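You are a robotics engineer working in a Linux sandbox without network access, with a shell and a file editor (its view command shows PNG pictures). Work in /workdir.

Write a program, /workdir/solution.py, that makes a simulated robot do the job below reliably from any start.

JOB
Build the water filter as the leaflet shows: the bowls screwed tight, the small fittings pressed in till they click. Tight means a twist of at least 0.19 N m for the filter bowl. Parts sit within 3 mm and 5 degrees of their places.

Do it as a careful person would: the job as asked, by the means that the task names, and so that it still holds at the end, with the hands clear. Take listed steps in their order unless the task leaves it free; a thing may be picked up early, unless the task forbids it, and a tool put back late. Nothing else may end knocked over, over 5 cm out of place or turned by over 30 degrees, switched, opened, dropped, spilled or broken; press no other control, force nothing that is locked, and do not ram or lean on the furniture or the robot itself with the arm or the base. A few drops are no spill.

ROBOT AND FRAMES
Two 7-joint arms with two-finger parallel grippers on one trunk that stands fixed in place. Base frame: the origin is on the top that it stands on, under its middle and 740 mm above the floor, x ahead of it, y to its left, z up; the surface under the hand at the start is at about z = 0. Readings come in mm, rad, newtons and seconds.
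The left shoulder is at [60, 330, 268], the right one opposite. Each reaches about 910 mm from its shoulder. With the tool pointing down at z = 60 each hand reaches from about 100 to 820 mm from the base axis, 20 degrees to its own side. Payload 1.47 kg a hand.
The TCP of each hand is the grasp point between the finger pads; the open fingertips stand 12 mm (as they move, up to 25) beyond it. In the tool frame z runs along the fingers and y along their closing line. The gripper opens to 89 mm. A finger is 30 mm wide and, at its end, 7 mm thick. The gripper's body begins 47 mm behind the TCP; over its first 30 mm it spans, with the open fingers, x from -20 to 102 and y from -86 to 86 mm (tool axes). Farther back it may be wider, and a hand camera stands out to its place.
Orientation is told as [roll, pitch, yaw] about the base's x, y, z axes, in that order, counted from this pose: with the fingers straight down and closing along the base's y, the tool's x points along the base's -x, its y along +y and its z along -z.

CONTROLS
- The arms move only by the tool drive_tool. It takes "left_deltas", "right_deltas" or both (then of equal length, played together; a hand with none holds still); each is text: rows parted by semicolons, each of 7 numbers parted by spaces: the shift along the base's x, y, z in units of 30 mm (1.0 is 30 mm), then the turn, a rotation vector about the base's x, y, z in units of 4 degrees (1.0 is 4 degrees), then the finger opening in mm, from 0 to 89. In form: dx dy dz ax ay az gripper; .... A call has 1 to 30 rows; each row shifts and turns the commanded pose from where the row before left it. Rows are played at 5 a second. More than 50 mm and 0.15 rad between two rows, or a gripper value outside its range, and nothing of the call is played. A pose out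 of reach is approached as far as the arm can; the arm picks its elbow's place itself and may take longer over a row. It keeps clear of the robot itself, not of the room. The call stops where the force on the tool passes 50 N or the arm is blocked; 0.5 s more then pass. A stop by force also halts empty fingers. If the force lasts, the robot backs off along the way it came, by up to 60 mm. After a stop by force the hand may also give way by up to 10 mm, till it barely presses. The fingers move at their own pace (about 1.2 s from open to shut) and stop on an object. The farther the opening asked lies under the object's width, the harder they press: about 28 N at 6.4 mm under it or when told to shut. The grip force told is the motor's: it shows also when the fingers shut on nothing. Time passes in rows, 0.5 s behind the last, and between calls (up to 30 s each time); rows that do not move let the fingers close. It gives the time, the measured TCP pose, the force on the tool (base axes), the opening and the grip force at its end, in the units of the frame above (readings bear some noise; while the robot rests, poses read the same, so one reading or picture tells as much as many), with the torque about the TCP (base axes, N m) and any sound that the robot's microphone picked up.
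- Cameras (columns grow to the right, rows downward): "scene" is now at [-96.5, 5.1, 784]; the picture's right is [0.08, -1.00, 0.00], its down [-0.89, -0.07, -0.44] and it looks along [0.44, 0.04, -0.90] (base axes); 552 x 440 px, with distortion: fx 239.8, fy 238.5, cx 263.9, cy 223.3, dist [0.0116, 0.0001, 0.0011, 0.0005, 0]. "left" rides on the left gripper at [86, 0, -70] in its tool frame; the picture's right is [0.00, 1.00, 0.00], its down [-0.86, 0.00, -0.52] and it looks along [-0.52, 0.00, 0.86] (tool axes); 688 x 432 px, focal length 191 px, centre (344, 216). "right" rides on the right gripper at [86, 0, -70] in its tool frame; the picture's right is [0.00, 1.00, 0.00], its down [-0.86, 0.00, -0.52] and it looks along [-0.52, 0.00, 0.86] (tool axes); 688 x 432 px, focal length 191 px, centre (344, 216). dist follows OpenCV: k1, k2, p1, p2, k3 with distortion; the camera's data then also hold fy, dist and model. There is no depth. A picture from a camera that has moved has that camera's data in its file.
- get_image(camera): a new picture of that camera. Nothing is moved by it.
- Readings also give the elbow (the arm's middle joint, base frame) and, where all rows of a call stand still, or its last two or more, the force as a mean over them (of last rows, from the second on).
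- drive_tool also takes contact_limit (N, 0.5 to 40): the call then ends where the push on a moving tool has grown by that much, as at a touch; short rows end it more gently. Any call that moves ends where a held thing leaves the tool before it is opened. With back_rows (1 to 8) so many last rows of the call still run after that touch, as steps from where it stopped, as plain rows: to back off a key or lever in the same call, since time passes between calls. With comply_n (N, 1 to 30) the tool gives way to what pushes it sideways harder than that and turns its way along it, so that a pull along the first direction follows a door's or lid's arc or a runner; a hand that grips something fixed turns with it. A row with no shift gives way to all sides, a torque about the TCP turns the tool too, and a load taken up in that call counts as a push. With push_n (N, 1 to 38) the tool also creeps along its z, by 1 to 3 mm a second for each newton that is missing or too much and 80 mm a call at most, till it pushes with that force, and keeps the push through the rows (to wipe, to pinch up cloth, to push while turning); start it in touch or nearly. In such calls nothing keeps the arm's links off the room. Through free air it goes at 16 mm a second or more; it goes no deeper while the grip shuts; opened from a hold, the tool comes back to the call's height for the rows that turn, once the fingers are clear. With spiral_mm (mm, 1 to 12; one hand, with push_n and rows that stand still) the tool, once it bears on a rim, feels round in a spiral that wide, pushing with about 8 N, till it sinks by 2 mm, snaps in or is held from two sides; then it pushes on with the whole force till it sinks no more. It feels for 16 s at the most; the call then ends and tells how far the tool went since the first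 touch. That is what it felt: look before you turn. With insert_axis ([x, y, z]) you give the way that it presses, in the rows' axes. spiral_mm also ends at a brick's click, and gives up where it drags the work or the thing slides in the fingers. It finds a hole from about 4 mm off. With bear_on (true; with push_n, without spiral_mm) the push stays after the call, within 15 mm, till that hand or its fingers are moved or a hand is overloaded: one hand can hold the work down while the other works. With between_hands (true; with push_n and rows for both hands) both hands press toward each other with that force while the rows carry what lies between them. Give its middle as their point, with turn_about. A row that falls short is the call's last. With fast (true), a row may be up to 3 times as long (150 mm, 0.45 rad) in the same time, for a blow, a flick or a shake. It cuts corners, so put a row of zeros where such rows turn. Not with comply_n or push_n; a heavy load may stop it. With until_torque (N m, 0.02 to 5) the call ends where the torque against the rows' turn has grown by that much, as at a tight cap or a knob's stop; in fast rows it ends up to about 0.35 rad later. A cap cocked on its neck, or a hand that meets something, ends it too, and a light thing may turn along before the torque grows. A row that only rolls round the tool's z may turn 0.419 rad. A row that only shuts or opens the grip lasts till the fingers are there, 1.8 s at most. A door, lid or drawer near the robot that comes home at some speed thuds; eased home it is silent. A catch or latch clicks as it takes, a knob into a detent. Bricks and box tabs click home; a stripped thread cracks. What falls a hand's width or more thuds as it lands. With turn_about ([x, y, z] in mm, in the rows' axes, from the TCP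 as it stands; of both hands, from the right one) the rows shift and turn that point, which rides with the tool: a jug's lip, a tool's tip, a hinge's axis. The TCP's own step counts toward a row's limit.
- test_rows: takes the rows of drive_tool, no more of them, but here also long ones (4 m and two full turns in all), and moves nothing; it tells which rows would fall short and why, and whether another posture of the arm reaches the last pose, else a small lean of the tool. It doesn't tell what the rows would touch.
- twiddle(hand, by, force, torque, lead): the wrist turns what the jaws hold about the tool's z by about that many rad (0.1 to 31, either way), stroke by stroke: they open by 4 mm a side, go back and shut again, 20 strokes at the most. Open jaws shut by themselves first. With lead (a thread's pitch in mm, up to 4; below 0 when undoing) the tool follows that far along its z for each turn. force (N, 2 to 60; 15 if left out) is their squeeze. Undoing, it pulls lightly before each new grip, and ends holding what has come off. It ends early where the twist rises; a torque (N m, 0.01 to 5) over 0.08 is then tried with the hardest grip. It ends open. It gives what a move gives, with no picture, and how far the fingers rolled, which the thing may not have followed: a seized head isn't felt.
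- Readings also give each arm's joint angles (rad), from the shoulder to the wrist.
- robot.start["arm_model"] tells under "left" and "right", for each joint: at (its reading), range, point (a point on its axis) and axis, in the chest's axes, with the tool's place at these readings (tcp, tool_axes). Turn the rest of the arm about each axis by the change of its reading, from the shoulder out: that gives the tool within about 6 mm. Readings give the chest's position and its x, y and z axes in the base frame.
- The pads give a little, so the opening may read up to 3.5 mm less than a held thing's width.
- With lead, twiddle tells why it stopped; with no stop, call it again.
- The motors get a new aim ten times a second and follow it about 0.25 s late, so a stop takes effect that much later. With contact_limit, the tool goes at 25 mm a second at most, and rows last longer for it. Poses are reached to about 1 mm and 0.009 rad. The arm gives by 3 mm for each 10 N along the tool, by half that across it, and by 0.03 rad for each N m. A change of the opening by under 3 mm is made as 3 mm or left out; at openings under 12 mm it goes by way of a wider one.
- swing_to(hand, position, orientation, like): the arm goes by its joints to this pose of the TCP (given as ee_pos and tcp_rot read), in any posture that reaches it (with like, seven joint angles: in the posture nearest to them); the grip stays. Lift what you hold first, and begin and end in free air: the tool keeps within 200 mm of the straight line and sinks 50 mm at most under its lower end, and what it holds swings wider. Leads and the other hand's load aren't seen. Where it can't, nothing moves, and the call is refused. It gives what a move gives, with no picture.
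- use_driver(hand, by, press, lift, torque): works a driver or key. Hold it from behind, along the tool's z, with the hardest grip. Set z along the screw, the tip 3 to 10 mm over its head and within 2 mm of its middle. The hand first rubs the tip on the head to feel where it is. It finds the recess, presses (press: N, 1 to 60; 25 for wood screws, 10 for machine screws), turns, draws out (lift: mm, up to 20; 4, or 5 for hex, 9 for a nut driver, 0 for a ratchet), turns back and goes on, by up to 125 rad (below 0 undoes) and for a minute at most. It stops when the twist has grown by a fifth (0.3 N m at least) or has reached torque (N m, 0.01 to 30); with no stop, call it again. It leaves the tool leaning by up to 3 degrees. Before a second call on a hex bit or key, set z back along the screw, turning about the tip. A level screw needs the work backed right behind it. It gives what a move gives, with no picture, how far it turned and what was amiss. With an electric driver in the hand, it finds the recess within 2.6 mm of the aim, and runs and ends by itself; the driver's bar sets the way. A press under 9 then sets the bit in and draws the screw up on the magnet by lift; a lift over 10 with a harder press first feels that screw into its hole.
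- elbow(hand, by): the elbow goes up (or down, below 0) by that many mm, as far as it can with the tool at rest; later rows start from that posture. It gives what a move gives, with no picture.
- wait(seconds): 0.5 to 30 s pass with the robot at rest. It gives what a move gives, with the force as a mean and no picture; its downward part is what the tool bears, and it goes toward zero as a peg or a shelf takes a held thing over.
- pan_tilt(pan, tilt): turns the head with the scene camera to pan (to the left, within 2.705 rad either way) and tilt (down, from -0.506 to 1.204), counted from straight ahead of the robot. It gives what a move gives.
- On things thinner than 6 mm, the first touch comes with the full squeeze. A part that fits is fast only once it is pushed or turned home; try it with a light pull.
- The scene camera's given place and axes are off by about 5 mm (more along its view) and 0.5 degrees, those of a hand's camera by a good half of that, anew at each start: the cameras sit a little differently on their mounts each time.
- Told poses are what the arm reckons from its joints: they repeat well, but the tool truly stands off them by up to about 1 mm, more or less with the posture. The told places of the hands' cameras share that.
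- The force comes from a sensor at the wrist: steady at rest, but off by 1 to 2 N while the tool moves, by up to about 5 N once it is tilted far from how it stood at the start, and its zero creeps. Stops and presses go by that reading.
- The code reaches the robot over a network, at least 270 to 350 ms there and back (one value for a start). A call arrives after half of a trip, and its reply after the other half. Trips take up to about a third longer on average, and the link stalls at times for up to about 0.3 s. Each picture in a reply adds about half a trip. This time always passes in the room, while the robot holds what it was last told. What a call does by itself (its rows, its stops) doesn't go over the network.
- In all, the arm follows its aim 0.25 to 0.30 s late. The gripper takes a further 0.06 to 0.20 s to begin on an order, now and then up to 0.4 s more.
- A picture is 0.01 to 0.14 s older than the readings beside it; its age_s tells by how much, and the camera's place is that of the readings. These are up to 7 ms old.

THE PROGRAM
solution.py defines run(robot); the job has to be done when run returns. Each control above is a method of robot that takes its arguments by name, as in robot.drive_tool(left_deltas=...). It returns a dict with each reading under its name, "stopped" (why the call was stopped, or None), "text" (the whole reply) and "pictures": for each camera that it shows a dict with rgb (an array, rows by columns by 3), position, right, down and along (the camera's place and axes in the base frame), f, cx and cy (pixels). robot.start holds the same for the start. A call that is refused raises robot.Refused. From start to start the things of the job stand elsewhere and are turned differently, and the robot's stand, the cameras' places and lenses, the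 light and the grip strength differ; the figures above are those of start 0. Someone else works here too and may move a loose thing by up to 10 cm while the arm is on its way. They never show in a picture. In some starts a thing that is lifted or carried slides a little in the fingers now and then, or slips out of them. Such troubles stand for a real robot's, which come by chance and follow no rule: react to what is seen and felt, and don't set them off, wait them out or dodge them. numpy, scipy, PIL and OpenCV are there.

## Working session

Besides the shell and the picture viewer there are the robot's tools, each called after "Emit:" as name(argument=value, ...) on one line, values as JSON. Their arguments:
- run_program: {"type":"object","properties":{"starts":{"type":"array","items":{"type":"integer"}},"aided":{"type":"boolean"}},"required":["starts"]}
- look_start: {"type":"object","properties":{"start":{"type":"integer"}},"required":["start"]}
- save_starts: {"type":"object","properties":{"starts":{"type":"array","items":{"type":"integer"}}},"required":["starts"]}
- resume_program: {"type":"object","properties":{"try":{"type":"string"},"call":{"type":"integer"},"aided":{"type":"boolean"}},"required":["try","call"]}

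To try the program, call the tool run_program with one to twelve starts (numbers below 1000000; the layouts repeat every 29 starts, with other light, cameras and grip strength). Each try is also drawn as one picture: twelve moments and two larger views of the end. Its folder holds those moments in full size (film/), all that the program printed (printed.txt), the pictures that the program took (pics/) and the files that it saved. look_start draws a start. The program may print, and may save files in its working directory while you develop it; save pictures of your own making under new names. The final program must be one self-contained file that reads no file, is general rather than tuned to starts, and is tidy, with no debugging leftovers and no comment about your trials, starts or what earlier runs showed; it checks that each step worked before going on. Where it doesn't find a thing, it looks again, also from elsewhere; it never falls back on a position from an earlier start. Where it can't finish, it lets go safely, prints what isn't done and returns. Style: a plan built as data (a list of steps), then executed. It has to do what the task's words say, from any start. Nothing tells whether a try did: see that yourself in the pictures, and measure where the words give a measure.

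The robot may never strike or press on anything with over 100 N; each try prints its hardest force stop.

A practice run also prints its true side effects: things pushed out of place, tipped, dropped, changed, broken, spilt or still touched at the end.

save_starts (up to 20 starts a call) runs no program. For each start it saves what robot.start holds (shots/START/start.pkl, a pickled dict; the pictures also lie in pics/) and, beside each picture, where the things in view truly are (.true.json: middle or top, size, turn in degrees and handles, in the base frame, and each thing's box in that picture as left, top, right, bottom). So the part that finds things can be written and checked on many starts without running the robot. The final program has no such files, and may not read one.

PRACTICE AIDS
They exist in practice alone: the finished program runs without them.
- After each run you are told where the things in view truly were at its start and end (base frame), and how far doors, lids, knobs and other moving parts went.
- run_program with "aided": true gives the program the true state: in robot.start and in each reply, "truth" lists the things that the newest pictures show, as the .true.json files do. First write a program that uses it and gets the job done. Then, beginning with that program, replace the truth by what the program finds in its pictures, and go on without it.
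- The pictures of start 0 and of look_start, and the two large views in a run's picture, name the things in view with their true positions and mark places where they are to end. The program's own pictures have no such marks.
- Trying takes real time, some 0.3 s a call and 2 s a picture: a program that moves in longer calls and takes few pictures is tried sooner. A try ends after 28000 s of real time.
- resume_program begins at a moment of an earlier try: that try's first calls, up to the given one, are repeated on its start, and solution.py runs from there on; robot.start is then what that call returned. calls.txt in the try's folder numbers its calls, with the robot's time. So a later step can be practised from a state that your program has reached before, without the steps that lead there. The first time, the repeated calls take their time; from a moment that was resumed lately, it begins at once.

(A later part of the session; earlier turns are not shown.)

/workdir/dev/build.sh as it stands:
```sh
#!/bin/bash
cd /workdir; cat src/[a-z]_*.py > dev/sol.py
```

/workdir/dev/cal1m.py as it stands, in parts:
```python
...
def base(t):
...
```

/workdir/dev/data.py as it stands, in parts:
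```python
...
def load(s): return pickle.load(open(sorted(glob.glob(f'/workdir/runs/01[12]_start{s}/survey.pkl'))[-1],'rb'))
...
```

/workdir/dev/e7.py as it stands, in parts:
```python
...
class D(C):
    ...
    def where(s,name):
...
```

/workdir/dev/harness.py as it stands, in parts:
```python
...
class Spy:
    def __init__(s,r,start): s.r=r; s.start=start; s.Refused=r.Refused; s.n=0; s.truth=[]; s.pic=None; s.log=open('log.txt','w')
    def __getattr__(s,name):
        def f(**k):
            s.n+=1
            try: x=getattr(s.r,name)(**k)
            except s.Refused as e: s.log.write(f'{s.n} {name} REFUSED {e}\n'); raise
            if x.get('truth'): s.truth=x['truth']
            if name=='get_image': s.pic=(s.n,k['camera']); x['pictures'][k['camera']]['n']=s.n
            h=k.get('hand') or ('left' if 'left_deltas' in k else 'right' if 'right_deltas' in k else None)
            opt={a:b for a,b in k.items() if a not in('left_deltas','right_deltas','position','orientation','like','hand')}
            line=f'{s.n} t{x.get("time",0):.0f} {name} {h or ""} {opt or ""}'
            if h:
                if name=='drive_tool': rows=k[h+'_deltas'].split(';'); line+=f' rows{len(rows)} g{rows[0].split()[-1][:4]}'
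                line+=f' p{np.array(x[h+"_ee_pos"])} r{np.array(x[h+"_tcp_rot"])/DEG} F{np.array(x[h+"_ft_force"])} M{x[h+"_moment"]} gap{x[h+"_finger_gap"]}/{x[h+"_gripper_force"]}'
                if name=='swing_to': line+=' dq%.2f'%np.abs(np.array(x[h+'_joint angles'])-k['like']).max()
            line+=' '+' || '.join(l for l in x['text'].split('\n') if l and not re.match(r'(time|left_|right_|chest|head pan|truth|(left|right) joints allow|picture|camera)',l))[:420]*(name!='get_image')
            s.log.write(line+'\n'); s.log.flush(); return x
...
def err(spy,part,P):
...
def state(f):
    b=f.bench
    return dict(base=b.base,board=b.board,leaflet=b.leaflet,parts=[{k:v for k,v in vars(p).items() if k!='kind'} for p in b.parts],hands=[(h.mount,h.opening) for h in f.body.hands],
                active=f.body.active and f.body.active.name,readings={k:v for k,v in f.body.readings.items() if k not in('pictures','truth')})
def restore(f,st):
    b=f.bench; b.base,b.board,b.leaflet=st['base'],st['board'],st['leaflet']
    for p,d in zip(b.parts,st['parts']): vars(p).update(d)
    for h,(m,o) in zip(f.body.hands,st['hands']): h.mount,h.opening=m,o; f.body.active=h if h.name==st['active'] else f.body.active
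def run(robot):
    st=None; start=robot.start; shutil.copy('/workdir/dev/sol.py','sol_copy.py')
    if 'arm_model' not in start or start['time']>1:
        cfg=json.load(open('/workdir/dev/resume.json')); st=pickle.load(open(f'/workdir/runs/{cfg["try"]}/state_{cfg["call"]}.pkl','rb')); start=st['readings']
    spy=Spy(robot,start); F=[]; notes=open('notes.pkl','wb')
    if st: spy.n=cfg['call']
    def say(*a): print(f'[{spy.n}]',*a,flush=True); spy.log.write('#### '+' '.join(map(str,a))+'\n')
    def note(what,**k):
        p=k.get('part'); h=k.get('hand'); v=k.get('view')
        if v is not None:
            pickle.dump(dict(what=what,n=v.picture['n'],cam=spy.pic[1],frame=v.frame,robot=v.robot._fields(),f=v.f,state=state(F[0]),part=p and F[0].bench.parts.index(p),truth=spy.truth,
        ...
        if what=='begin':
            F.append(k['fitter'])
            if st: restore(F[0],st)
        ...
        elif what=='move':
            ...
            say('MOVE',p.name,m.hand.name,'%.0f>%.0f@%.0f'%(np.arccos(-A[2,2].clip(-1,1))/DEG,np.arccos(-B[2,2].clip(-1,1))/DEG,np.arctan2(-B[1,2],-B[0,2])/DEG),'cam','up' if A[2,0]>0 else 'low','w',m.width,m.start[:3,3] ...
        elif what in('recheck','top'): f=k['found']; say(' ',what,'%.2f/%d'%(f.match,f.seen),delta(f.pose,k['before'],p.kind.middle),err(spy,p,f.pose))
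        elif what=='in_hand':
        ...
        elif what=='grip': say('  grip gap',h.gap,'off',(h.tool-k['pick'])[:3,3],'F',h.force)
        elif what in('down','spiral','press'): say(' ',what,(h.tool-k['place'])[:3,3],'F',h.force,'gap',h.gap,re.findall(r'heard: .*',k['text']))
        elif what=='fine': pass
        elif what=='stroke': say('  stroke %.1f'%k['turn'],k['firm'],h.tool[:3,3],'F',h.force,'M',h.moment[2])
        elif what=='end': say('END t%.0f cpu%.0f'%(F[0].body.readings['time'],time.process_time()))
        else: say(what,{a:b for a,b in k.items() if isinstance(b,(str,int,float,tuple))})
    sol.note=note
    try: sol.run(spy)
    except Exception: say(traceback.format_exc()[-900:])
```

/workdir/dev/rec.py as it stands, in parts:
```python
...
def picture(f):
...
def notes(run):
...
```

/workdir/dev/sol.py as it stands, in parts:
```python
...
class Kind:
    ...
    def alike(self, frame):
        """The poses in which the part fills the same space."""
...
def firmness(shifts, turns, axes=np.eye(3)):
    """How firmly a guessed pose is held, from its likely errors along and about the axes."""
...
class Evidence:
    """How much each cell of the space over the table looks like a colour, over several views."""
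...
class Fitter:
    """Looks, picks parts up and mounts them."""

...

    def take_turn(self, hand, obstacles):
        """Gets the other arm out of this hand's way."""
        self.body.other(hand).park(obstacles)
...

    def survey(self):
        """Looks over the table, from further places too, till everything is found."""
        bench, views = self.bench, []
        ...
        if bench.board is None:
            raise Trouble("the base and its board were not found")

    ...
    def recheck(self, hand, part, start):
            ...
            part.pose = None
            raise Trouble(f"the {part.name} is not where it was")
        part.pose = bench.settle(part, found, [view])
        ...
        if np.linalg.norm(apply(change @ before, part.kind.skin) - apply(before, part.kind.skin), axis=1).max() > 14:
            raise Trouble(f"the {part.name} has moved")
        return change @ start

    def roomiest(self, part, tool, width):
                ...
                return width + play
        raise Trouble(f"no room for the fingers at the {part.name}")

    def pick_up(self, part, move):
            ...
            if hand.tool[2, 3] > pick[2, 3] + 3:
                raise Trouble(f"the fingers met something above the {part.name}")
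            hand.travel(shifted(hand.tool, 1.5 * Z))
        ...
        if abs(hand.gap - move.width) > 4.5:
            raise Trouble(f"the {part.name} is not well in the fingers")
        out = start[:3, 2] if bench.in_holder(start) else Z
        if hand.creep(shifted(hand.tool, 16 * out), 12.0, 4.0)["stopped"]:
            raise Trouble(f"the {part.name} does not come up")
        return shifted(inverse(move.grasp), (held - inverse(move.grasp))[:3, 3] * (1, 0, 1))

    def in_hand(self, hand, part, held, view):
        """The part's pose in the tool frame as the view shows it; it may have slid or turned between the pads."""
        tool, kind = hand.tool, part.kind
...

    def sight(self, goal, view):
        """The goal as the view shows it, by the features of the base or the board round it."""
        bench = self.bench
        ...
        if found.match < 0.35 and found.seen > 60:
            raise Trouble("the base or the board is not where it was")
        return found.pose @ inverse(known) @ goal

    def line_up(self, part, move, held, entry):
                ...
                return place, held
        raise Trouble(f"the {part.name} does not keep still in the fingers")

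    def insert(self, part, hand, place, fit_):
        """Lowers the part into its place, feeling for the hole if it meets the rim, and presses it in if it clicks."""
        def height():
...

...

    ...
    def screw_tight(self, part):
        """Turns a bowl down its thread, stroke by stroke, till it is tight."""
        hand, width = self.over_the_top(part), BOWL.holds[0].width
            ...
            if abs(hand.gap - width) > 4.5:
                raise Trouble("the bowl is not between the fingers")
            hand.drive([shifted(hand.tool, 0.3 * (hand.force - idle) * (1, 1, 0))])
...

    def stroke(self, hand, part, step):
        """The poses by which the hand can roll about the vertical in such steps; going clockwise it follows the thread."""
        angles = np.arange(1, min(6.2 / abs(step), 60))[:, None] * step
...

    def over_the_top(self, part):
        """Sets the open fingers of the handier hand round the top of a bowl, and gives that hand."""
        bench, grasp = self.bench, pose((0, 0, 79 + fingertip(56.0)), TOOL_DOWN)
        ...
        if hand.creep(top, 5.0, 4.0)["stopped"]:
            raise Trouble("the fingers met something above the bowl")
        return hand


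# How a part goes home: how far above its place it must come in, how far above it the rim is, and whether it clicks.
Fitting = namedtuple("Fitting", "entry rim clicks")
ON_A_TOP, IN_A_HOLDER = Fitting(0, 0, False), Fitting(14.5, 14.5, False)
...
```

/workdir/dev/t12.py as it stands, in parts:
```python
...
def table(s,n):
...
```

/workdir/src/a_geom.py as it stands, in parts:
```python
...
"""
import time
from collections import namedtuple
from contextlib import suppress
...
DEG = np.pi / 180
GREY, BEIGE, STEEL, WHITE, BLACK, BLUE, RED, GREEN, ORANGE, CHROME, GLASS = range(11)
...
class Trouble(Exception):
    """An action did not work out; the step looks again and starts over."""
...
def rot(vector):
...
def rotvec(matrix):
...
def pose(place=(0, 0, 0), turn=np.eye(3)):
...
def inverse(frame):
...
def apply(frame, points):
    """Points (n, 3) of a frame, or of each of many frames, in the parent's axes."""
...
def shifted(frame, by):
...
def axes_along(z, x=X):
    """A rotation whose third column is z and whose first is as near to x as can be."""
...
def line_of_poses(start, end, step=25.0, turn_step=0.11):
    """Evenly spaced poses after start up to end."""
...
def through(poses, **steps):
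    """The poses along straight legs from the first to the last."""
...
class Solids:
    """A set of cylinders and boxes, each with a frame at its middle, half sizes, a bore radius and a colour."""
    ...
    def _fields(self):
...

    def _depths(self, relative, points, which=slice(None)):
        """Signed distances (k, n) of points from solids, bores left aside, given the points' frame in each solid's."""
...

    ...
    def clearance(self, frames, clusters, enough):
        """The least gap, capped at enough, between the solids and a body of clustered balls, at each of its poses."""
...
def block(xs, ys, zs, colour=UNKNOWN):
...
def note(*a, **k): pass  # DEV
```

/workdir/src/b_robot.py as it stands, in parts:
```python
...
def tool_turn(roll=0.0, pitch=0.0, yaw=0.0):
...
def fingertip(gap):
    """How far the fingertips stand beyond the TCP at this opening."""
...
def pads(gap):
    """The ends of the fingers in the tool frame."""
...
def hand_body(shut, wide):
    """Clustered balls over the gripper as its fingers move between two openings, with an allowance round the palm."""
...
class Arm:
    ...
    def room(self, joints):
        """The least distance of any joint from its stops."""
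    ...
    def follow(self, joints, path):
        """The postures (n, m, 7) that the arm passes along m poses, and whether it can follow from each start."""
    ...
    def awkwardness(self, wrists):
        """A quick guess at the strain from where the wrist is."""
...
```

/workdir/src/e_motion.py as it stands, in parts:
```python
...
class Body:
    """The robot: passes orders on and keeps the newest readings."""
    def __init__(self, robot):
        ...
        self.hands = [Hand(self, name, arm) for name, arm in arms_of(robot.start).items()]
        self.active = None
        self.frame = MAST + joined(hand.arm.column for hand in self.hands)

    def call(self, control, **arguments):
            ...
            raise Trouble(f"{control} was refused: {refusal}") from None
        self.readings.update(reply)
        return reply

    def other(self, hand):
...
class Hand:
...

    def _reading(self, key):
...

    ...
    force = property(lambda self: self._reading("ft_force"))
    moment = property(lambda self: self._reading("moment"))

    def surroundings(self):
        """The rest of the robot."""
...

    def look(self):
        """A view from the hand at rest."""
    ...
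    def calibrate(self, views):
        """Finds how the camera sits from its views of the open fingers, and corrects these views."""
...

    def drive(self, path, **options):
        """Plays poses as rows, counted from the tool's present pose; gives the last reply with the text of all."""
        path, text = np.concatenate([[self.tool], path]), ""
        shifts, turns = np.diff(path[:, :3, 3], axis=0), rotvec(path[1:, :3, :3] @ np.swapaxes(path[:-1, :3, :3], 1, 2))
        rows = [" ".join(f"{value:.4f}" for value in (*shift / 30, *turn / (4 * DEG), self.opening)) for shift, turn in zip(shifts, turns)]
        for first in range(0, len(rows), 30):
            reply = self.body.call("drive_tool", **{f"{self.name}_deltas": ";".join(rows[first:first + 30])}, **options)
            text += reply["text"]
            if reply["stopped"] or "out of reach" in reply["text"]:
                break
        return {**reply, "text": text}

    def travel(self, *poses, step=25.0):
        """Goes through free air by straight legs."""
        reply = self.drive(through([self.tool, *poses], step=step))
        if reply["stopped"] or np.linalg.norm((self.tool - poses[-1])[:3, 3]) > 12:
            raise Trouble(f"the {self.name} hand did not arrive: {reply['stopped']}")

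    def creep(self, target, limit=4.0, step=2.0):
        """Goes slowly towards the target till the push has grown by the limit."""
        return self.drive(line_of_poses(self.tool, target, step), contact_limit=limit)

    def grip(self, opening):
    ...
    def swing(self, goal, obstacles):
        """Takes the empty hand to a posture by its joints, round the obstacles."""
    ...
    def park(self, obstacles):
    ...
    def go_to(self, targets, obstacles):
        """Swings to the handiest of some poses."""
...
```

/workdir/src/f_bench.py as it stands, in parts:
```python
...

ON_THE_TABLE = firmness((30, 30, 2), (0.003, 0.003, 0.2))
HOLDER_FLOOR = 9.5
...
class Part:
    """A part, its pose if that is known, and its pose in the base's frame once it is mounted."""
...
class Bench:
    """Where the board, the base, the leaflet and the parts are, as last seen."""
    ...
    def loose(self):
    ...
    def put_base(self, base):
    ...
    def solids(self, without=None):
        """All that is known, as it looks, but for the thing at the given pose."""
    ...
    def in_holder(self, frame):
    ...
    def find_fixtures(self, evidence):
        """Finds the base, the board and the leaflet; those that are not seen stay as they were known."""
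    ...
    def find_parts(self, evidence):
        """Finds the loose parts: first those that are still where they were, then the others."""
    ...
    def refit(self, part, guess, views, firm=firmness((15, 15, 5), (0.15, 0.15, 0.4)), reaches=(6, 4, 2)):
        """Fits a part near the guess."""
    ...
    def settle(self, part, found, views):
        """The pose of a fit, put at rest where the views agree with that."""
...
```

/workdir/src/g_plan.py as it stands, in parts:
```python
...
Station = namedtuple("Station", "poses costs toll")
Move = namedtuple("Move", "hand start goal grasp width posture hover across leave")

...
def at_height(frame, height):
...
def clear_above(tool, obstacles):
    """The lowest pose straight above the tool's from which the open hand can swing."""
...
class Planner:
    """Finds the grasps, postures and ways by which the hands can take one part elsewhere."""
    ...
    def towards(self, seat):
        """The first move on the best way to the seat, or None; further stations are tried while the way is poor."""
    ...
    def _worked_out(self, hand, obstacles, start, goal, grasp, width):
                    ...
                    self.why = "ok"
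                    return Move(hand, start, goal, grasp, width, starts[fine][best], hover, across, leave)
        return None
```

```bash
cd /workdir && python3 - <<'E'
import json,glob
import numpy as np
zs=[]
for s in range(29):
    for f in glob.glob(f'shots/{s}/pics/*scene*.true.json'):
        t=json.load(open(f))
        t=t if isinstance(t,list) else t.get('things',t)
        b=[x for x in t if x['name']=='filter base']
        if b: zs.append(b[0]['centre'][2])
print(zs); print(t[0])
E
cat > src/h_work.py <<'E'


# ---------------------------------------------------------------------------------------------------- the work

# Hand positions (x, y to the hand's own side, heading in degrees) for each round of looking over the table.
VIEWPOINTS = (((250, 390, -90), (235, 130, 0), (345, 130, 180), (345, 380, 180)),
              ((330, 470, -45), (340, 250, 60), (260, 20, -90), (400, 200, -120)),
              ((200, 560, -90), (420, 480, 90), (330, 60, 90), (240, 200, 180)))
UNSEEN = block((-300, 900), (-900, 900), (-50, 180)) + block((520, 900), (-900, 900), (0, 290)) + block((650, 900), (-900, 900), (0, 900))
SQUEEZE = 8.0
THREAD_LEAD, THREAD_LENGTH = 2.8, 8.0

# How a part goes home: how far above its place it must come in, how far above it the rim is, and whether it clicks.
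Fitting = namedtuple("Fitting", "entry rim clicks")
ON_A_TOP, IN_A_HOLDER = Fitting(0, 0, False), Fitting(14.5, 14.5, False)
ON_A_PEG, ON_A_THREAD = Fitting(16, 16, False), Fitting(78, 4, False)
IN_A_SOCKET, ON_A_SHAFT = Fitting(14.4, 14.4, True), Fitting(12, 12, True)


class Fitter:
    """Looks, picks parts up and mounts them."""

    def __init__(self, robot, parts):
        self.body, self.bench = Body(robot), Bench(parts)
        self.in_doubt = True

    def take_turn(self, hand, obstacles):
        """Gets the other arm out of this hand's way."""
        self.body.other(hand).park(obstacles)
        self.body.active = hand
        if hand.opening < OPEN:
            hand.grip(OPEN)

    def survey(self):
        """Looks over the table, from further places too, till everything is found."""
        bench, views = self.bench, []
        for viewpoints in VIEWPOINTS:
            for hand in sorted(self.body.hands, key=lambda hand: hand is not self.body.active):
                views = views[-11:] + self._tour(hand, viewpoints)
            evidence = Evidence(views)
            bench.find_fixtures(evidence)
            if bench.board is not None:
                bench.find_parts(evidence)
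            note("survey", views=views)
            if bench.leaflet is not None and all(part.pose is not None for part in bench.parts):
                break
        if bench.board is None:
            raise Trouble("the base and its board were not found")
        self.in_doubt = False

    def _tour(self, hand, viewpoints):
        known, views = UNSEEN if self.bench.board is None else self.bench.obstacles(), []
        self.take_turn(hand, known)
        if hand.arm.clearance(hand.joints[None], UNSEEN, True) < 10:
            hand.park(known)
        for x, y, heading in viewpoints:
            with suppress(Trouble):
                hand.go_to([pose((x, hand.side * y, 250), tool_turn(yaw=hand.side * heading * DEG))], UNSEEN + known + hand.surroundings())
                views.append(hand.look())
        if views and hand.mount is None:
            hand.calibrate(views)
        return views

    def recheck(self, part, view):
        """Corrects a part's pose by a view from near by, and gives the change."""
        bench, before = self.bench, part.pose
        found = bench.refit(part, before, [view], firmness((8, 8, 0.7), (0.04, 0.04, 0.2)), (12, 6, 3, 2))
        note("recheck", part=part, found=found, before=before, view=view)
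        if found.match < part.kind.sure - 0.3:
            raise Trouble(f"the {part.name} is not where it was")
        part.pose = bench.settle(part, found, [view])
        if np.linalg.norm(apply(part.pose, part.kind.skin) - apply(before, part.kind.skin), axis=1).max() > 14:
            raise Trouble(f"the {part.name} has moved")
        return part.pose @ inverse(before)

    def check_round(self, part, view):
        """Makes sure that the loose parts near this one have not been moved."""
        for other in self.bench.loose():
            if other is not part and other.pose is not None and np.linalg.norm((other.pose - part.pose)[:3, 3]) < 220:
                found = self.bench.refit(other, other.pose, [view], firmness((3, 3, 1), (0.03, 0.03, 0.05)), (5, 2))
                note("round", part=other, found=found, before=other.pose)

    def roomiest(self, part, tool, width):
        """The widest opening with which the hand is free at a pose and above it, or None."""
        poses = line_of_poses(shifted(tool, 30 * Z), tool, 10)
        for play, needed in ((16, 3.0), (12, 2.0), (9, 0.8), (7, 0.0), (4, -0.5)):
            aside, below = (self.bench.obstacles(part, 0.0, flat).clearance(poses, hand_body(width, width + play), 4.0).min() for flat in (False, True))
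            if aside > needed and below > -1.5:
                return min(width + play, OPEN)
        return None

    def reach_for(self, part, move):
        """Sets the open fingers round the part, looking twice on the way; gives the part's pose as the move means it."""
        hand, bench = move.hand, self.bench
        self.take_turn(hand, bench.obstacles())
        hand.swing(move.posture, bench.obstacles() + hand.surroundings())
        view = hand.look()
        start = self.recheck(part, view) @ move.start
        self.check_round(part, view)
        pick = start @ move.grasp
        if (opening := self.roomiest(part, pick, move.width)) is None:
            raise Trouble(f"no room for the fingers at the {part.name}")
        hand.opening = opening
        rise = min(max(apply(start, part.kind.skin)[:, 2].max() - pick[2, 3] + 35, 30), (move.hover - pick)[2, 3])
        hand.travel(shifted(pick, rise * Z), step=8)
        start = self.recheck(part, hand.look()) @ start
        pick = start @ move.grasp
        hand.travel(shifted(pick, rise * Z))
        if hand.creep(pick, 5.0, 3.5):
            if hand.tool[2, 3] > pick[2, 3] + 3:
                raise Trouble(f"the fingers met something above the {part.name}")
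            hand.travel(shifted(hand.tool, 1.5 * Z))
        return start

    def pick_up(self, part, move, start):
        """Grips the part and draws it a little way up; gives its pose in the tool frame."""
        hand, meant = move.hand, inverse(move.grasp)
        held = shifted(meant, (inverse(hand.tool) @ start - meant)[:3, 3] * (1, 0, 1))
        hand.grip(move.width - SQUEEZE)
        note("grip", part=part, hand=hand, move=move, pick=start @ move.grasp)
        if abs(hand.gap - move.width) > 4.5:
            raise Trouble(f"the {part.name} is not well in the fingers")
        if hand.creep(shifted(hand.tool, 16 * (start[:3, 2] if self.bench.in_holder(start) else Z)), 12.0, 4.0):
            raise Trouble(f"the {part.name} does not come up")
        return held

    def in_hand(self, hand, part, held, view):
        """The part's pose in the tool frame as the view shows it; it may have slid or turned between the pads."""
        tool, kind, fits = hand.tool, part.kind, []
        part.pose = tool @ held
        for (slack, reaches), shape in product(((1, (8, 4, 2)), (4, (20, 12, 6, 3, 2))), (kind.shape, kind.shape.painted(CHROME))):
            firm = firmness((2.5 * slack, 0.7, 1.2 * slack), (0.004, 0.03 * slack, 0.004), tool[:3, :3])
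            fits.append(fit(shape, part.pose, [view], self.bench.solids(part.pose), firm, reaches, inverse(held)[:3, 3]))
            if fits[-1].match > kind.sure - 0.05:
                break
        best = max(fits, key=lambda one: one.match)
        note("in_hand", part=part, fits=fits, held=held, tool=tool, view=view)
        if best.match > kind.sure - 0.2:
            part.pose = best.pose
        return inverse(tool) @ part.pose

    def sight(self, goal, view):
        """The goal as the view shows it, by the features of the base or the board round it."""
        bench = self.bench
        shape, known = (BOARD_SHAPE, bench.board) if bench.in_holder(goal) else (BASE_SHAPE, bench.base)
        found = fit(shape, known, [view], bench.solids(known), firmness((3, 3, 0.7), (0.002, 0.002, 0.004)), (8, 4, 2),
                    (inverse(known) @ goal)[:3, 3])
        note("sight", found=found, known=known, goal=goal, view=view, shape=shape)
        if found.match < 0.3 and found.seen > 60:
            raise Trouble("the base or the board is not where it was")
        return found.pose @ inverse(known) @ goal

    def line_up(self, part, move, held, entry):
        """Brings the held part over its goal by sight; gives the tool's pose with the part home, and the part's in it."""
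        hand, place = move.hand, None
        for _ in range(5):
            view = hand.look()
            held = self.in_hand(hand, part, held, view)
            before, place = place, (self.sight(move.goal, view) if entry else move.goal) @ inverse(held)
            if self.roomiest(part, place, move.width) is None:
                raise Trouble(f"the {part.name} sits in the fingers so that they would not fit in")
            over = shifted(place, (entry + 9) * Z)
            hand.travel(at_height(over, max(hand.tool[2, 3], over[2, 3])), over, step=15)
            if before is not None and np.linalg.norm((place - before)[:3, 3]) < 2.5:
                return place, held
        raise Trouble(f"the {part.name} does not keep still in the fingers")

    def insert(self, hand, place, fitting):
        """Lowers the part into its place, feeling for the hole if it meets the rim, and presses it in if it clicks."""
        def height():
            return hand.tool[2, 3] - place[2, 3]

        self.body.sounds.clear()
        if fitting.entry > fitting.rim:
            hand.creep(shifted(place, (fitting.rim + 6) * Z), 5.0, 5.0)
        hand.creep(shifted(place, -8 * Z))
        note("down", hand=hand, place=place)
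        if fitting.rim and height() > max(fitting.rim - 7, 2):
            hand.drive([hand.tool], push_n=9, spiral_mm=4, insert_axis=[0, 0, -1])
            note("spiral", hand=hand, place=place)
        if not fitting.clicks:
            return height() < max(fitting.rim - 7, 3) or not fitting.rim
        if height() < fitting.rim - 4:
            hand.creep(shifted(place, -20 * Z), 26.0, 1.5)
            note("press", hand=hand, place=place)
        return self.body.sounds[-1:] == ["snap"]

    def let_go(self, part, hand, width):
        hand.grip(self.roomiest(part, hand.tool, width) or width + 4)
        self.withdraw(hand)

    def withdraw(self, hand):
        """Takes an empty hand straight up into free air."""
        hand.creep(shifted(hand.tool, 20 * Z), 10.0, 5.0)
        hand.travel(clear_above(shifted(hand.tool, -20 * Z), self.bench.obstacles()))

    def put_back(self, part, move, start):
        """Takes the held part back along its way and sets it down where it was."""
        hand, pick = move.hand, start @ move.grasp
        if np.linalg.norm((hand.tool - pick)[:3, 3]) > 20:
            nearest = np.abs(move.across - at_height(hand.tool, move.across[0, 2, 3])).sum((1, 2)).argmin()
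            hand.creep(shifted(hand.tool, 15 * Z), 12.0, 4.0)
            hand.travel(at_height(hand.tool, move.across[0, 2, 3]), *move.across[nearest::-1], shifted(pick, 25 * Z))
        hand.creep(shifted(pick, -5 * Z))
        part.pose = start
        self.let_go(part, hand, move.width)

    def carry_out(self, part, move, fitting):
        """Takes a part to the move's goal; where it will not go in there, it is put back."""
        hand, start = move.hand, self.reach_for(part, move)
        try:
            held = self.pick_up(part, move, start)
            hand.travel(*move.across)
            for _ in range(3):
                place, held = self.line_up(part, move, held, fitting.entry)
                if self.insert(hand, place, fitting):
                    break
                hand.creep(at_height(hand.tool, place[2, 3] + fitting.entry + 12), 20.0, 4.0)
            else:
                raise Trouble(f"the {part.name} does not go in")
        except Trouble:
            part.pose = None
            if hand.holding:
                self.put_back(part, move, start)
            raise
        part.pose = hand.tool @ held
        self.let_go(part, hand, move.width)

    def confirm(self, part):
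        """Looks at a part that has just been let go."""
        view = self.body.active.look()
        found = self.bench.refit(part, part.pose, [view], firmness((3, 3, 3), (0.04, 0.04, 0.1)), (8, 4, 2))
        note("confirm", part=part, found=found, before=part.pose, view=view)

    def screw_tight(self, part):
        """Turns a bowl down its thread, stroke by stroke, till it is tight."""
        hand, width = self.over_the_top(part), BOWL.holds[0].width
        turn, firm, tight = 0.0, False, False
        for _ in range(30):
            hand.grip(width + 13)
            hand.drive(self.stroke(hand, part, 0.28))
            self.body.call("wait", seconds=0.5)
            idle, twist = hand.force, hand.moment[2]
            hand.grip(width - SQUEEZE)
            if abs(hand.gap - width) > 4.5:
                raise Trouble("the bowl is not between the fingers")
            hand.drive([shifted(hand.tool, 0.3 * (hand.force - idle) * (1, 1, 0))])
            first = hand.joints[6]
            if not firm:
                firm = hand.drive(self.stroke(hand, part, -0.14), until_torque=0.08)
            while firm and not tight and len(rows := self.stroke(hand, part, -0.012)[:30]) > 10:
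                tight = hand.drive(rows, until_torque=max(0.4 - abs(hand.moment[2] - twist), 0.05))
                note("fine", hand=hand, tight=tight)
            turn += abs(hand.joints[6] - first)
            note("stroke", hand=hand, turn=turn, firm=firm)
            if tight or turn > 9 * np.pi:
                break
        hand.grip(width + 13)
        self.withdraw(hand)
        if not tight:
            raise Trouble("the bowl does not get tight")

    def stroke(self, hand, part, step):
        """The poses by which the hand can roll about the vertical in such steps; going clockwise it follows the thread."""
        angles = np.arange(1, min(6.2 / abs(step), 60))[:, None] * step
        poses = pose(hand.tool[:3, 3] + np.minimum(angles, 0) * THREAD_LEAD / (2 * np.pi) * Z, rot(angles * Z) @ hand.tool[:3, :3])
        passed = hand.arm.follow(hand.joints[None], poses)[0][0]
        obstacles = self.bench.obstacles(part) + hand.surroundings()
        free = (hand.arm.room(passed) > min(0.15, hand.arm.room(hand.joints) - 0.002)) & (hand.arm.clearance(passed, obstacles) > 8)
        free &= obstacles.clearance(poses[:len(passed)], hand_body(56.0, 69.0), 2.0) > 1
        return poses[:np.argmin(np.r_[free, False])]

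    def over_the_top(self, part):
        """Sets the open fingers of the handier hand round the top of a bowl, and gives that hand."""
        bench, grasp = self.bench, pose((0, 0, 79 + fingertip(56.0)), TOOL_DOWN)
        hand = min(self.body.hands, key=lambda hand: hand.arm.awkwardness(part.pose[:3, 3] + 360 * Z) + 0.15 * (hand is not self.body.active))
        self.take_turn(hand, bench.obstacles())
        hand.go_to(shifted(BOWL.alike(part.pose)[::3] @ grasp, 80 * Z), bench.obstacles() + hand.surroundings())
        view = hand.look()
        found = bench.refit(part, part.pose, [view], firmness((3, 3, 3), (0.03, 0.03, 0.01)), (8, 4, 2))
        note("top", part=part, found=found, before=part.pose, view=view)
        top = pose(apply(found.pose, [grasp[:3, 3]])[0], axes_along(-Z, hand.tool[:3, 0]))
        hand.opening = 72.0
        hand.travel(shifted(top, 35 * Z), step=8)
        if hand.creep(top, 5.0, 4.0):
            raise Trouble("the fingers met something above the bowl")
        return hand

    def recover(self):
        """Frees the working hand after trouble; what is known is in doubt till the table has been looked over."""
        self.in_doubt, hand = True, self.body.active
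        with suppress(Trouble):
            if hand.holding:
                hand.grip(hand.gap + 10)
            if hand.arm.clearance(hand.joints[None], self.bench.obstacles(), True) < 20:
                self.withdraw(hand)

    def stand_clear(self):
        for hand in sorted(self.body.hands, key=lambda hand: hand is not self.body.active):
            with suppress(Trouble):
                self.take_turn(hand, self.bench.obstacles())
                hand.park(self.bench.obstacles())
E
cat > src/i_job.py <<'E'


# ---------------------------------------------------------------------------------------------------- the job

# The leaflet's steps; those that share a stage may be taken in any order. Places are in the frame of the filter's base.
Step = namedtuple("Step", "name kind place fitting")
PLAN = [
    [Step("black cartridge", CARTRIDGES[BLACK], (*SEATS[BLACK], 44), ON_A_PEG),
     Step("white cartridge", CARTRIDGES[WHITE], (*SEATS[WHITE], 44), ON_A_PEG),
     Step("orange cartridge", CARTRIDGES[ORANGE], (*SEATS[ORANGE], 44), ON_A_PEG)],
    [Step("middle bowl", BOWL, (*SEATS[BLACK], 40), ON_A_THREAD)],
    [Step("left bowl", BOWL, (*SEATS[WHITE], 40), ON_A_THREAD)],
    [Step("right bowl", BOWL, (*SEATS[ORANGE], 40), ON_A_THREAD)],
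    [Step("flush stopper", STOPPER, (*RED_SOCKET, 34), IN_A_SOCKET)],
    [Step("inlet elbow", ELBOW, (*BLUE_SOCKET, 34), IN_A_SOCKET)],
    [Step("flow knob", KNOB, (*KNOB_SHAFT, 38), ON_A_SHAFT)],
    [Step("spout", SPOUT, (*SPOUT_SOCKET, 34), IN_A_SOCKET)]]
SEARCH_ORDER = (BOWL, CARTRIDGES[ORANGE], KNOB, STOPPER, ELBOW, CARTRIDGES[BLACK], CARTRIDGES[WHITE], SPOUT)
TURNS_PER_STEP = 10


def still_open(bench, steps):
    return [step for step in steps if not any(part.kind is step.kind and part.seat is not None
                                              and np.allclose(part.seat[:2, 3], step.place[:2]) for part in bench.parts)]


def next_move(fitter, choices, whim):
    """The move that brings one of the choices (step, part, seat) nearer, if need be by clearing another part away."""
    body, bench = fitter.body, fitter.bench
    for margin, (step, part, seat) in product((1.0, 0.0), choices):
        planner = Planner(body, bench, part, whim, margin)
        if move := planner.towards(seat) or (None if margin else planner.aside()):
            return step, part, move
    step, part, seat = choices[0]
    others = [other for other in bench.loose() if other is not part and other.pose is not None]
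    others.sort(key=lambda other: min(np.linalg.norm((other.pose - place)[:3, 3]) for place in (part.pose, seat)))
    for other in others[:3]:
        if move := Planner(body, bench, other, whim, 0.0).aside():
            return step, other, move
    raise Trouble(f"no way to take the {part.name} was found")


def advance(fitter, steps, whim):
    """Makes one move for one of the steps."""
    bench = fitter.bench
    if fitter.in_doubt:
        fitter.survey()
    choices = [(step, part, bench.base @ pose(step.place)) for step in steps
               for part in bench.loose() if part.kind is step.kind and part.pose is not None]
    if not choices:
        raise Trouble(f"the {steps[0].name} was not found")
    choices.sort(key=lambda choice: (steps.index(choice[0]), np.linalg.norm((choice[1].pose - choice[2])[:3, 3])))
    step, part, seat = choices[0]
    if step.kind is not BOWL or np.linalg.norm((part.pose - seat)[:2, 3]) > 4 or part.pose[2, 2] < 0.99:
        step, part, move = next_move(fitter, choices, whim)
        final = np.linalg.norm(move.goal[:3, 3] - apply(bench.base, [step.place])) < 1
        note("move", part=part, move=move, final=final)
        fitter.carry_out(part, move, step.fitting if final else IN_A_HOLDER if bench.in_holder(move.goal) else ON_A_TOP)
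        if not final:
            fitter.recheck(part, move.hand.look())
            return
    if step.kind is BOWL:
        fitter.screw_tight(part)
    part.seat = pose(step.place - THREAD_LENGTH * (step.kind is BOWL) * Z)
    bench.put_base(bench.base)
    fitter.confirm(part)


def work_through(fitter, stage):
    """Works at a stage till its steps are done or the turns for it are used up; says whether they are done."""
    troubles = 0
    for _ in range(TURNS_PER_STEP * len(stage)):
        if not (steps := still_open(fitter.bench, stage)):
            break
        try:
            note("state", fitter=fitter)
            advance(fitter, steps, 0.2 * max(troubles - 1, 0))
        except Trouble as trouble:
            print(f"Trying again: {trouble}.")
            note("trouble", text=str(trouble))
            troubles += 1
            fitter.recover()
    return not still_open(fitter.bench, stage)


def run(robot):
    steps = [step for stage in PLAN for step in stage]
    parts = [Part("bowl" if step.kind is BOWL else step.name, step.kind) for step in steps]
    fitter = Fitter(robot, sorted(parts, key=lambda part: SEARCH_ORDER.index(part.kind)))
    note("begin", fitter=fitter)
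    for stage in PLAN:
        if not work_through(fitter, stage):
            break
    fitter.stand_clear()
    missing = [step.name for step in still_open(fitter.bench, steps)]
    print(f"Not done: {', '.join(missing)}." if missing else "The filter is built.")
    note("end", fitter=fitter)
E
python3 - <<'E'
import re
def sub(f,a,b,n=1):
    s=open(f).read(); assert a in s,(f,a); open(f,'w').write(s.replace(a,b,n))
sub('src/a_geom.py','import time\n','import re\n')
sub('src/a_geom.py','''    def _depths(''','''    def painted(self, colour):
        """The solids in another colour, glass left as it is."""
        return Solids(*self._fields()[:4], np.where(self.colours == GLASS, GLASS, colour))

    def _depths(''')
sub('src/e_motion.py','self.active = None\n','self.active, self.sounds = self.hands[0], []\n')
sub('src/e_motion.py','''        self.readings.update(reply)
''','''        self.readings.update(reply)
        self.sounds += re.findall(r"snap|pop", " ".join(re.findall(r"heard:.*", reply["text"])))
''')
sub('src/e_motion.py','''    moment = property(lambda self: self._reading("moment"))
''','''    moment = property(lambda self: self._reading("moment"))
    holding = property(lambda self: self.gap > self.opening + 3 and self._reading("gripper_force") > 10)
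''')
s=open('src/e_motion.py').read()
a=s.index('    def drive('); b=s.index('    def creep(')
s=s[:a]+'''    def drive(self, path, **options):
        """Plays poses as rows, counted from the tool's present pose; says whether something stopped them."""
        path, loaded = np.concatenate([[self.tool], path]), self.holding
        shifts, turns = np.diff(path[:, :3, 3], axis=0), rotvec(path[1:, :3, :3] @ np.swapaxes(path[:-1, :3, :3], 1, 2))
        rows = [" ".join(f"{value:.4f}" for value in (*shift / 30, *turn / (4 * DEG), self.opening)) for shift, turn in zip(shifts, turns)]
        for first in range(0, len(rows), 30):
            reply = self.body.call("drive_tool", **{f"{self.name}_deltas": ";".join(rows[first:first + 30])}, **options)
            if loaded and not self.holding:
                raise Trouble(f"the {self.name} hand has lost what it held")
            if reply["stopped"] or "out of reach" in reply["text"]:
                return True
        return False

    def travel(self, *poses, step=25.0):
        """Goes through free air by straight legs."""
        if self.drive(through([self.tool, *poses], step=step)) or np.linalg.norm((self.tool - poses[-1])[:3, 3]) > 12:
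            raise Trouble(f"the {self.name} hand did not arrive")

'''+s[b:]
s=s.replace('"""Goes slowly towards the target till the push has grown by the limit."""','"""Goes slowly towards the target; says whether it stopped because the push grew by the limit."""')
open('src/e_motion.py','w').write(s)
sub('src/f_bench.py','firmness((30, 30, 2), (0.003, 0.003, 0.2))','firmness((30, 30, 0.05), (0.0005, 0.0005, 0.2))')
sub('src/g_plan.py','posture hover across leave','posture hover across')
sub('src/g_plan.py','hover, across, leave)','hover, across)')
E
grep -n "heard" runs/*/printed.txt | head -8; grep -n "out of reach" runs/*/printed.txt | head -3 | cut -c1-400
```

```text
[39.0, 39.0, 39.0, 39.0, 39.0, 39.0, 39.0, 39.0, 39.0, 39.0, 39.0, 39.0, 39.0, 39.0, 39.0, 39.0, 39.0, 39.0, 39.0, 39.0, 39.0, 39.0, 39.0, 39.0, 39.0, 39.0, 39.0, 39.0, 39.0]
{'name': 'white cartridge', 'centre': [228.0, -180.0, 44.0], 'size': [35.0, 35.0, 72.0], 'yaw': -90.0, 'tilt': 0, 'foot_top_z': [8.0, 80.0], 'box': [314, 238, 329, 256]}
runs/010_start13/printed.txt:32:r70 54.9 [222.8, -55.4, 76.5] [ 0.1 -0.2 90.2] F [-9.5, -1.1, 17.0] M [0.03, 0.21, -0.02] 26.0 ['heard: snap']
runs/010_start22/printed.txt:31:r78 42.9 [208.0, 127.1, 86.0] [  0.2  -0.2 -90.2] F [-3.8, -10.0, 18.4] M [-0.19, -0.04, -0.1] 35.5 ['heard: snap']
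runs/010_start22/printed.txt:38:twist 49.4 [208.2, 126.9, 86.0] [  0.   -0.1 -85.3] F [0.0, -0.6, 0.0] M [-0.06, 0.02, -0.01] 35.5 ['heard: pop']
runs/010_start22/printed.txt:41:open 52.3 [208.0, 127.1, 85.9] [  0.1  -0.1 -89.9] F [-0.1, 0.2, 0.0] M [-0.03, -0.02, 0.0] 50.0 ['heard: snap']
runs/005_start0/printed.txt:28:right hand out of reach, approached as far as the arm can: row 6 (row 6: joint 2, 7 at its end (1 is at the shoulder); short by 13.0 mm and 0.105 rad)
runs/006_start15/printed.txt:10:ins t 22.9 real 7.0 [245.7, 122.0, 134.9] [ 0.11 -0.63 59.93] F [1.2, 2.0, 0.2] M [0.19, -0.02, 0.01] gap 34.6 27.7 ['right hand out of reach, approached as far as the arm can: row 3 (row 3: joint 1 at its end (1 is at the shoulder); short by 6.0 mm and 0.0 rad)', "stopped in row 3 (right hand): the force on the tool changed by as much as was asked; the commanded po
runs/006_start15/printed.txt:12:push t 25.0 real 6.1 [246.0, 121.5, 128.3] [ 0.29 -0.92 59.87] F [0.7, 4.9, 1.6] M [0.35, -0.03, 0.0] gap 34.6 28.1 ['right hand out of reach, approached as far as the arm can: row 3 (row 3: joint 1 at its end (1 is at the shoulder); short by 0.0 mm and 0.0 rad)']
```

```bash
cd /workdir && python3 - <<'E'
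def sub(f,a,b,n=1):
    s=open(f).read(); assert a in s,(f,a); open(f,'w').write(s.replace(a,b,n))
f='dev/harness.py'
sub(f,"def say(*a): print(f'[{spy.n}]',*a,flush=True); spy.log.write('#### '+' '.join(map(str,a))+'\\n')",
"""brief=open('brief.txt','w')
    def say(*a,loud=False):
        line=f'[{spy.n}] '+' '.join(map(str,a)); spy.log.write('#### '+line+'\\n'); brief.write(line+'\\n'); brief.flush()
        if loud: print(line,flush=True)""")
sub(f,"elif what in('recheck','top'): f=k['found']; say(' ',what,","elif what in('recheck','top','round','confirm'): f=k['found']; say(' ',what,p.name if what=='round' else '',")
sub(f,"re.findall(r'heard: .*',k['text']))","F[0].body.sounds)")
sub(f,"        elif what=='fine': pass\n","""        elif what=='fine': pass
        elif what=='trouble': say('TROUBLE',k['text'])
        elif what=='survey':
            pickle.dump(dict(what=what,views=[(v.picture['n'],v.frame,v.robot._fields()) for v in k['views']],state=state(F[0]),truth=spy.alltruth),notes); notes.flush()
            b=F[0].bench; keep=spy.truth; spy.truth=[t for ts in spy.alltruth[-len(k['views']):] for t in ts]
            say('SURVEY',len(k['views']),'base',None if b.base is None else b.base[:3,3],'leaflet',b.leaflet is not None,'|',' | '.join(p.name[:6]+' '+('NONE' if p.pose is None else err(spy,p,p.pose)) for p in b.loose())); spy.truth=keep
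""")
sub(f,"s.pic=None;","s.pic=None; s.alltruth=[];")
sub(f,"if name=='get_image': s.pic","if name=='get_image': s.alltruth=s.alltruth[-11:]+[x.get('truth') or []]; s.pic")
sub(f,"say('END t%.0f cpu%.0f'%(F[0].body.readings['time'],time.process_time()))","say('END t%.0f cpu%.0f real%.0f'%(F[0].body.readings['time'],time.process_time(),time.time()-t0),loud=True)")
sub(f,"say(traceback.format_exc()[-900:])","say(traceback.format_exc()[-700:],loud=True)")
sub(f,"st=None; start","t0=time.time(); st=None; start")
sub(f,"active=f.body.active and f.body.active.name,","active=f.body.active.name,doubt=f.in_doubt,")
sub(f,"b=f.bench; b.base,b.board,b.leaflet=st['base'],st['board'],st['leaflet']","b=f.bench; b.base,b.board,b.leaflet=st['base'],st['board'],st['leaflet']; f.in_doubt=st['doubt']")
sub(f,"if x.get('truth'): s.truth=x['truth']","if 'truth' in x and name=='get_image': s.truth=x['truth']")
E
bash dev/build.sh && python3 -c "
import sys; sys.path.insert(0,'dev'); import harness" && python3 -m pyflakes dev/sol.py 2>/dev/null | head
```

```text
(no output)
```

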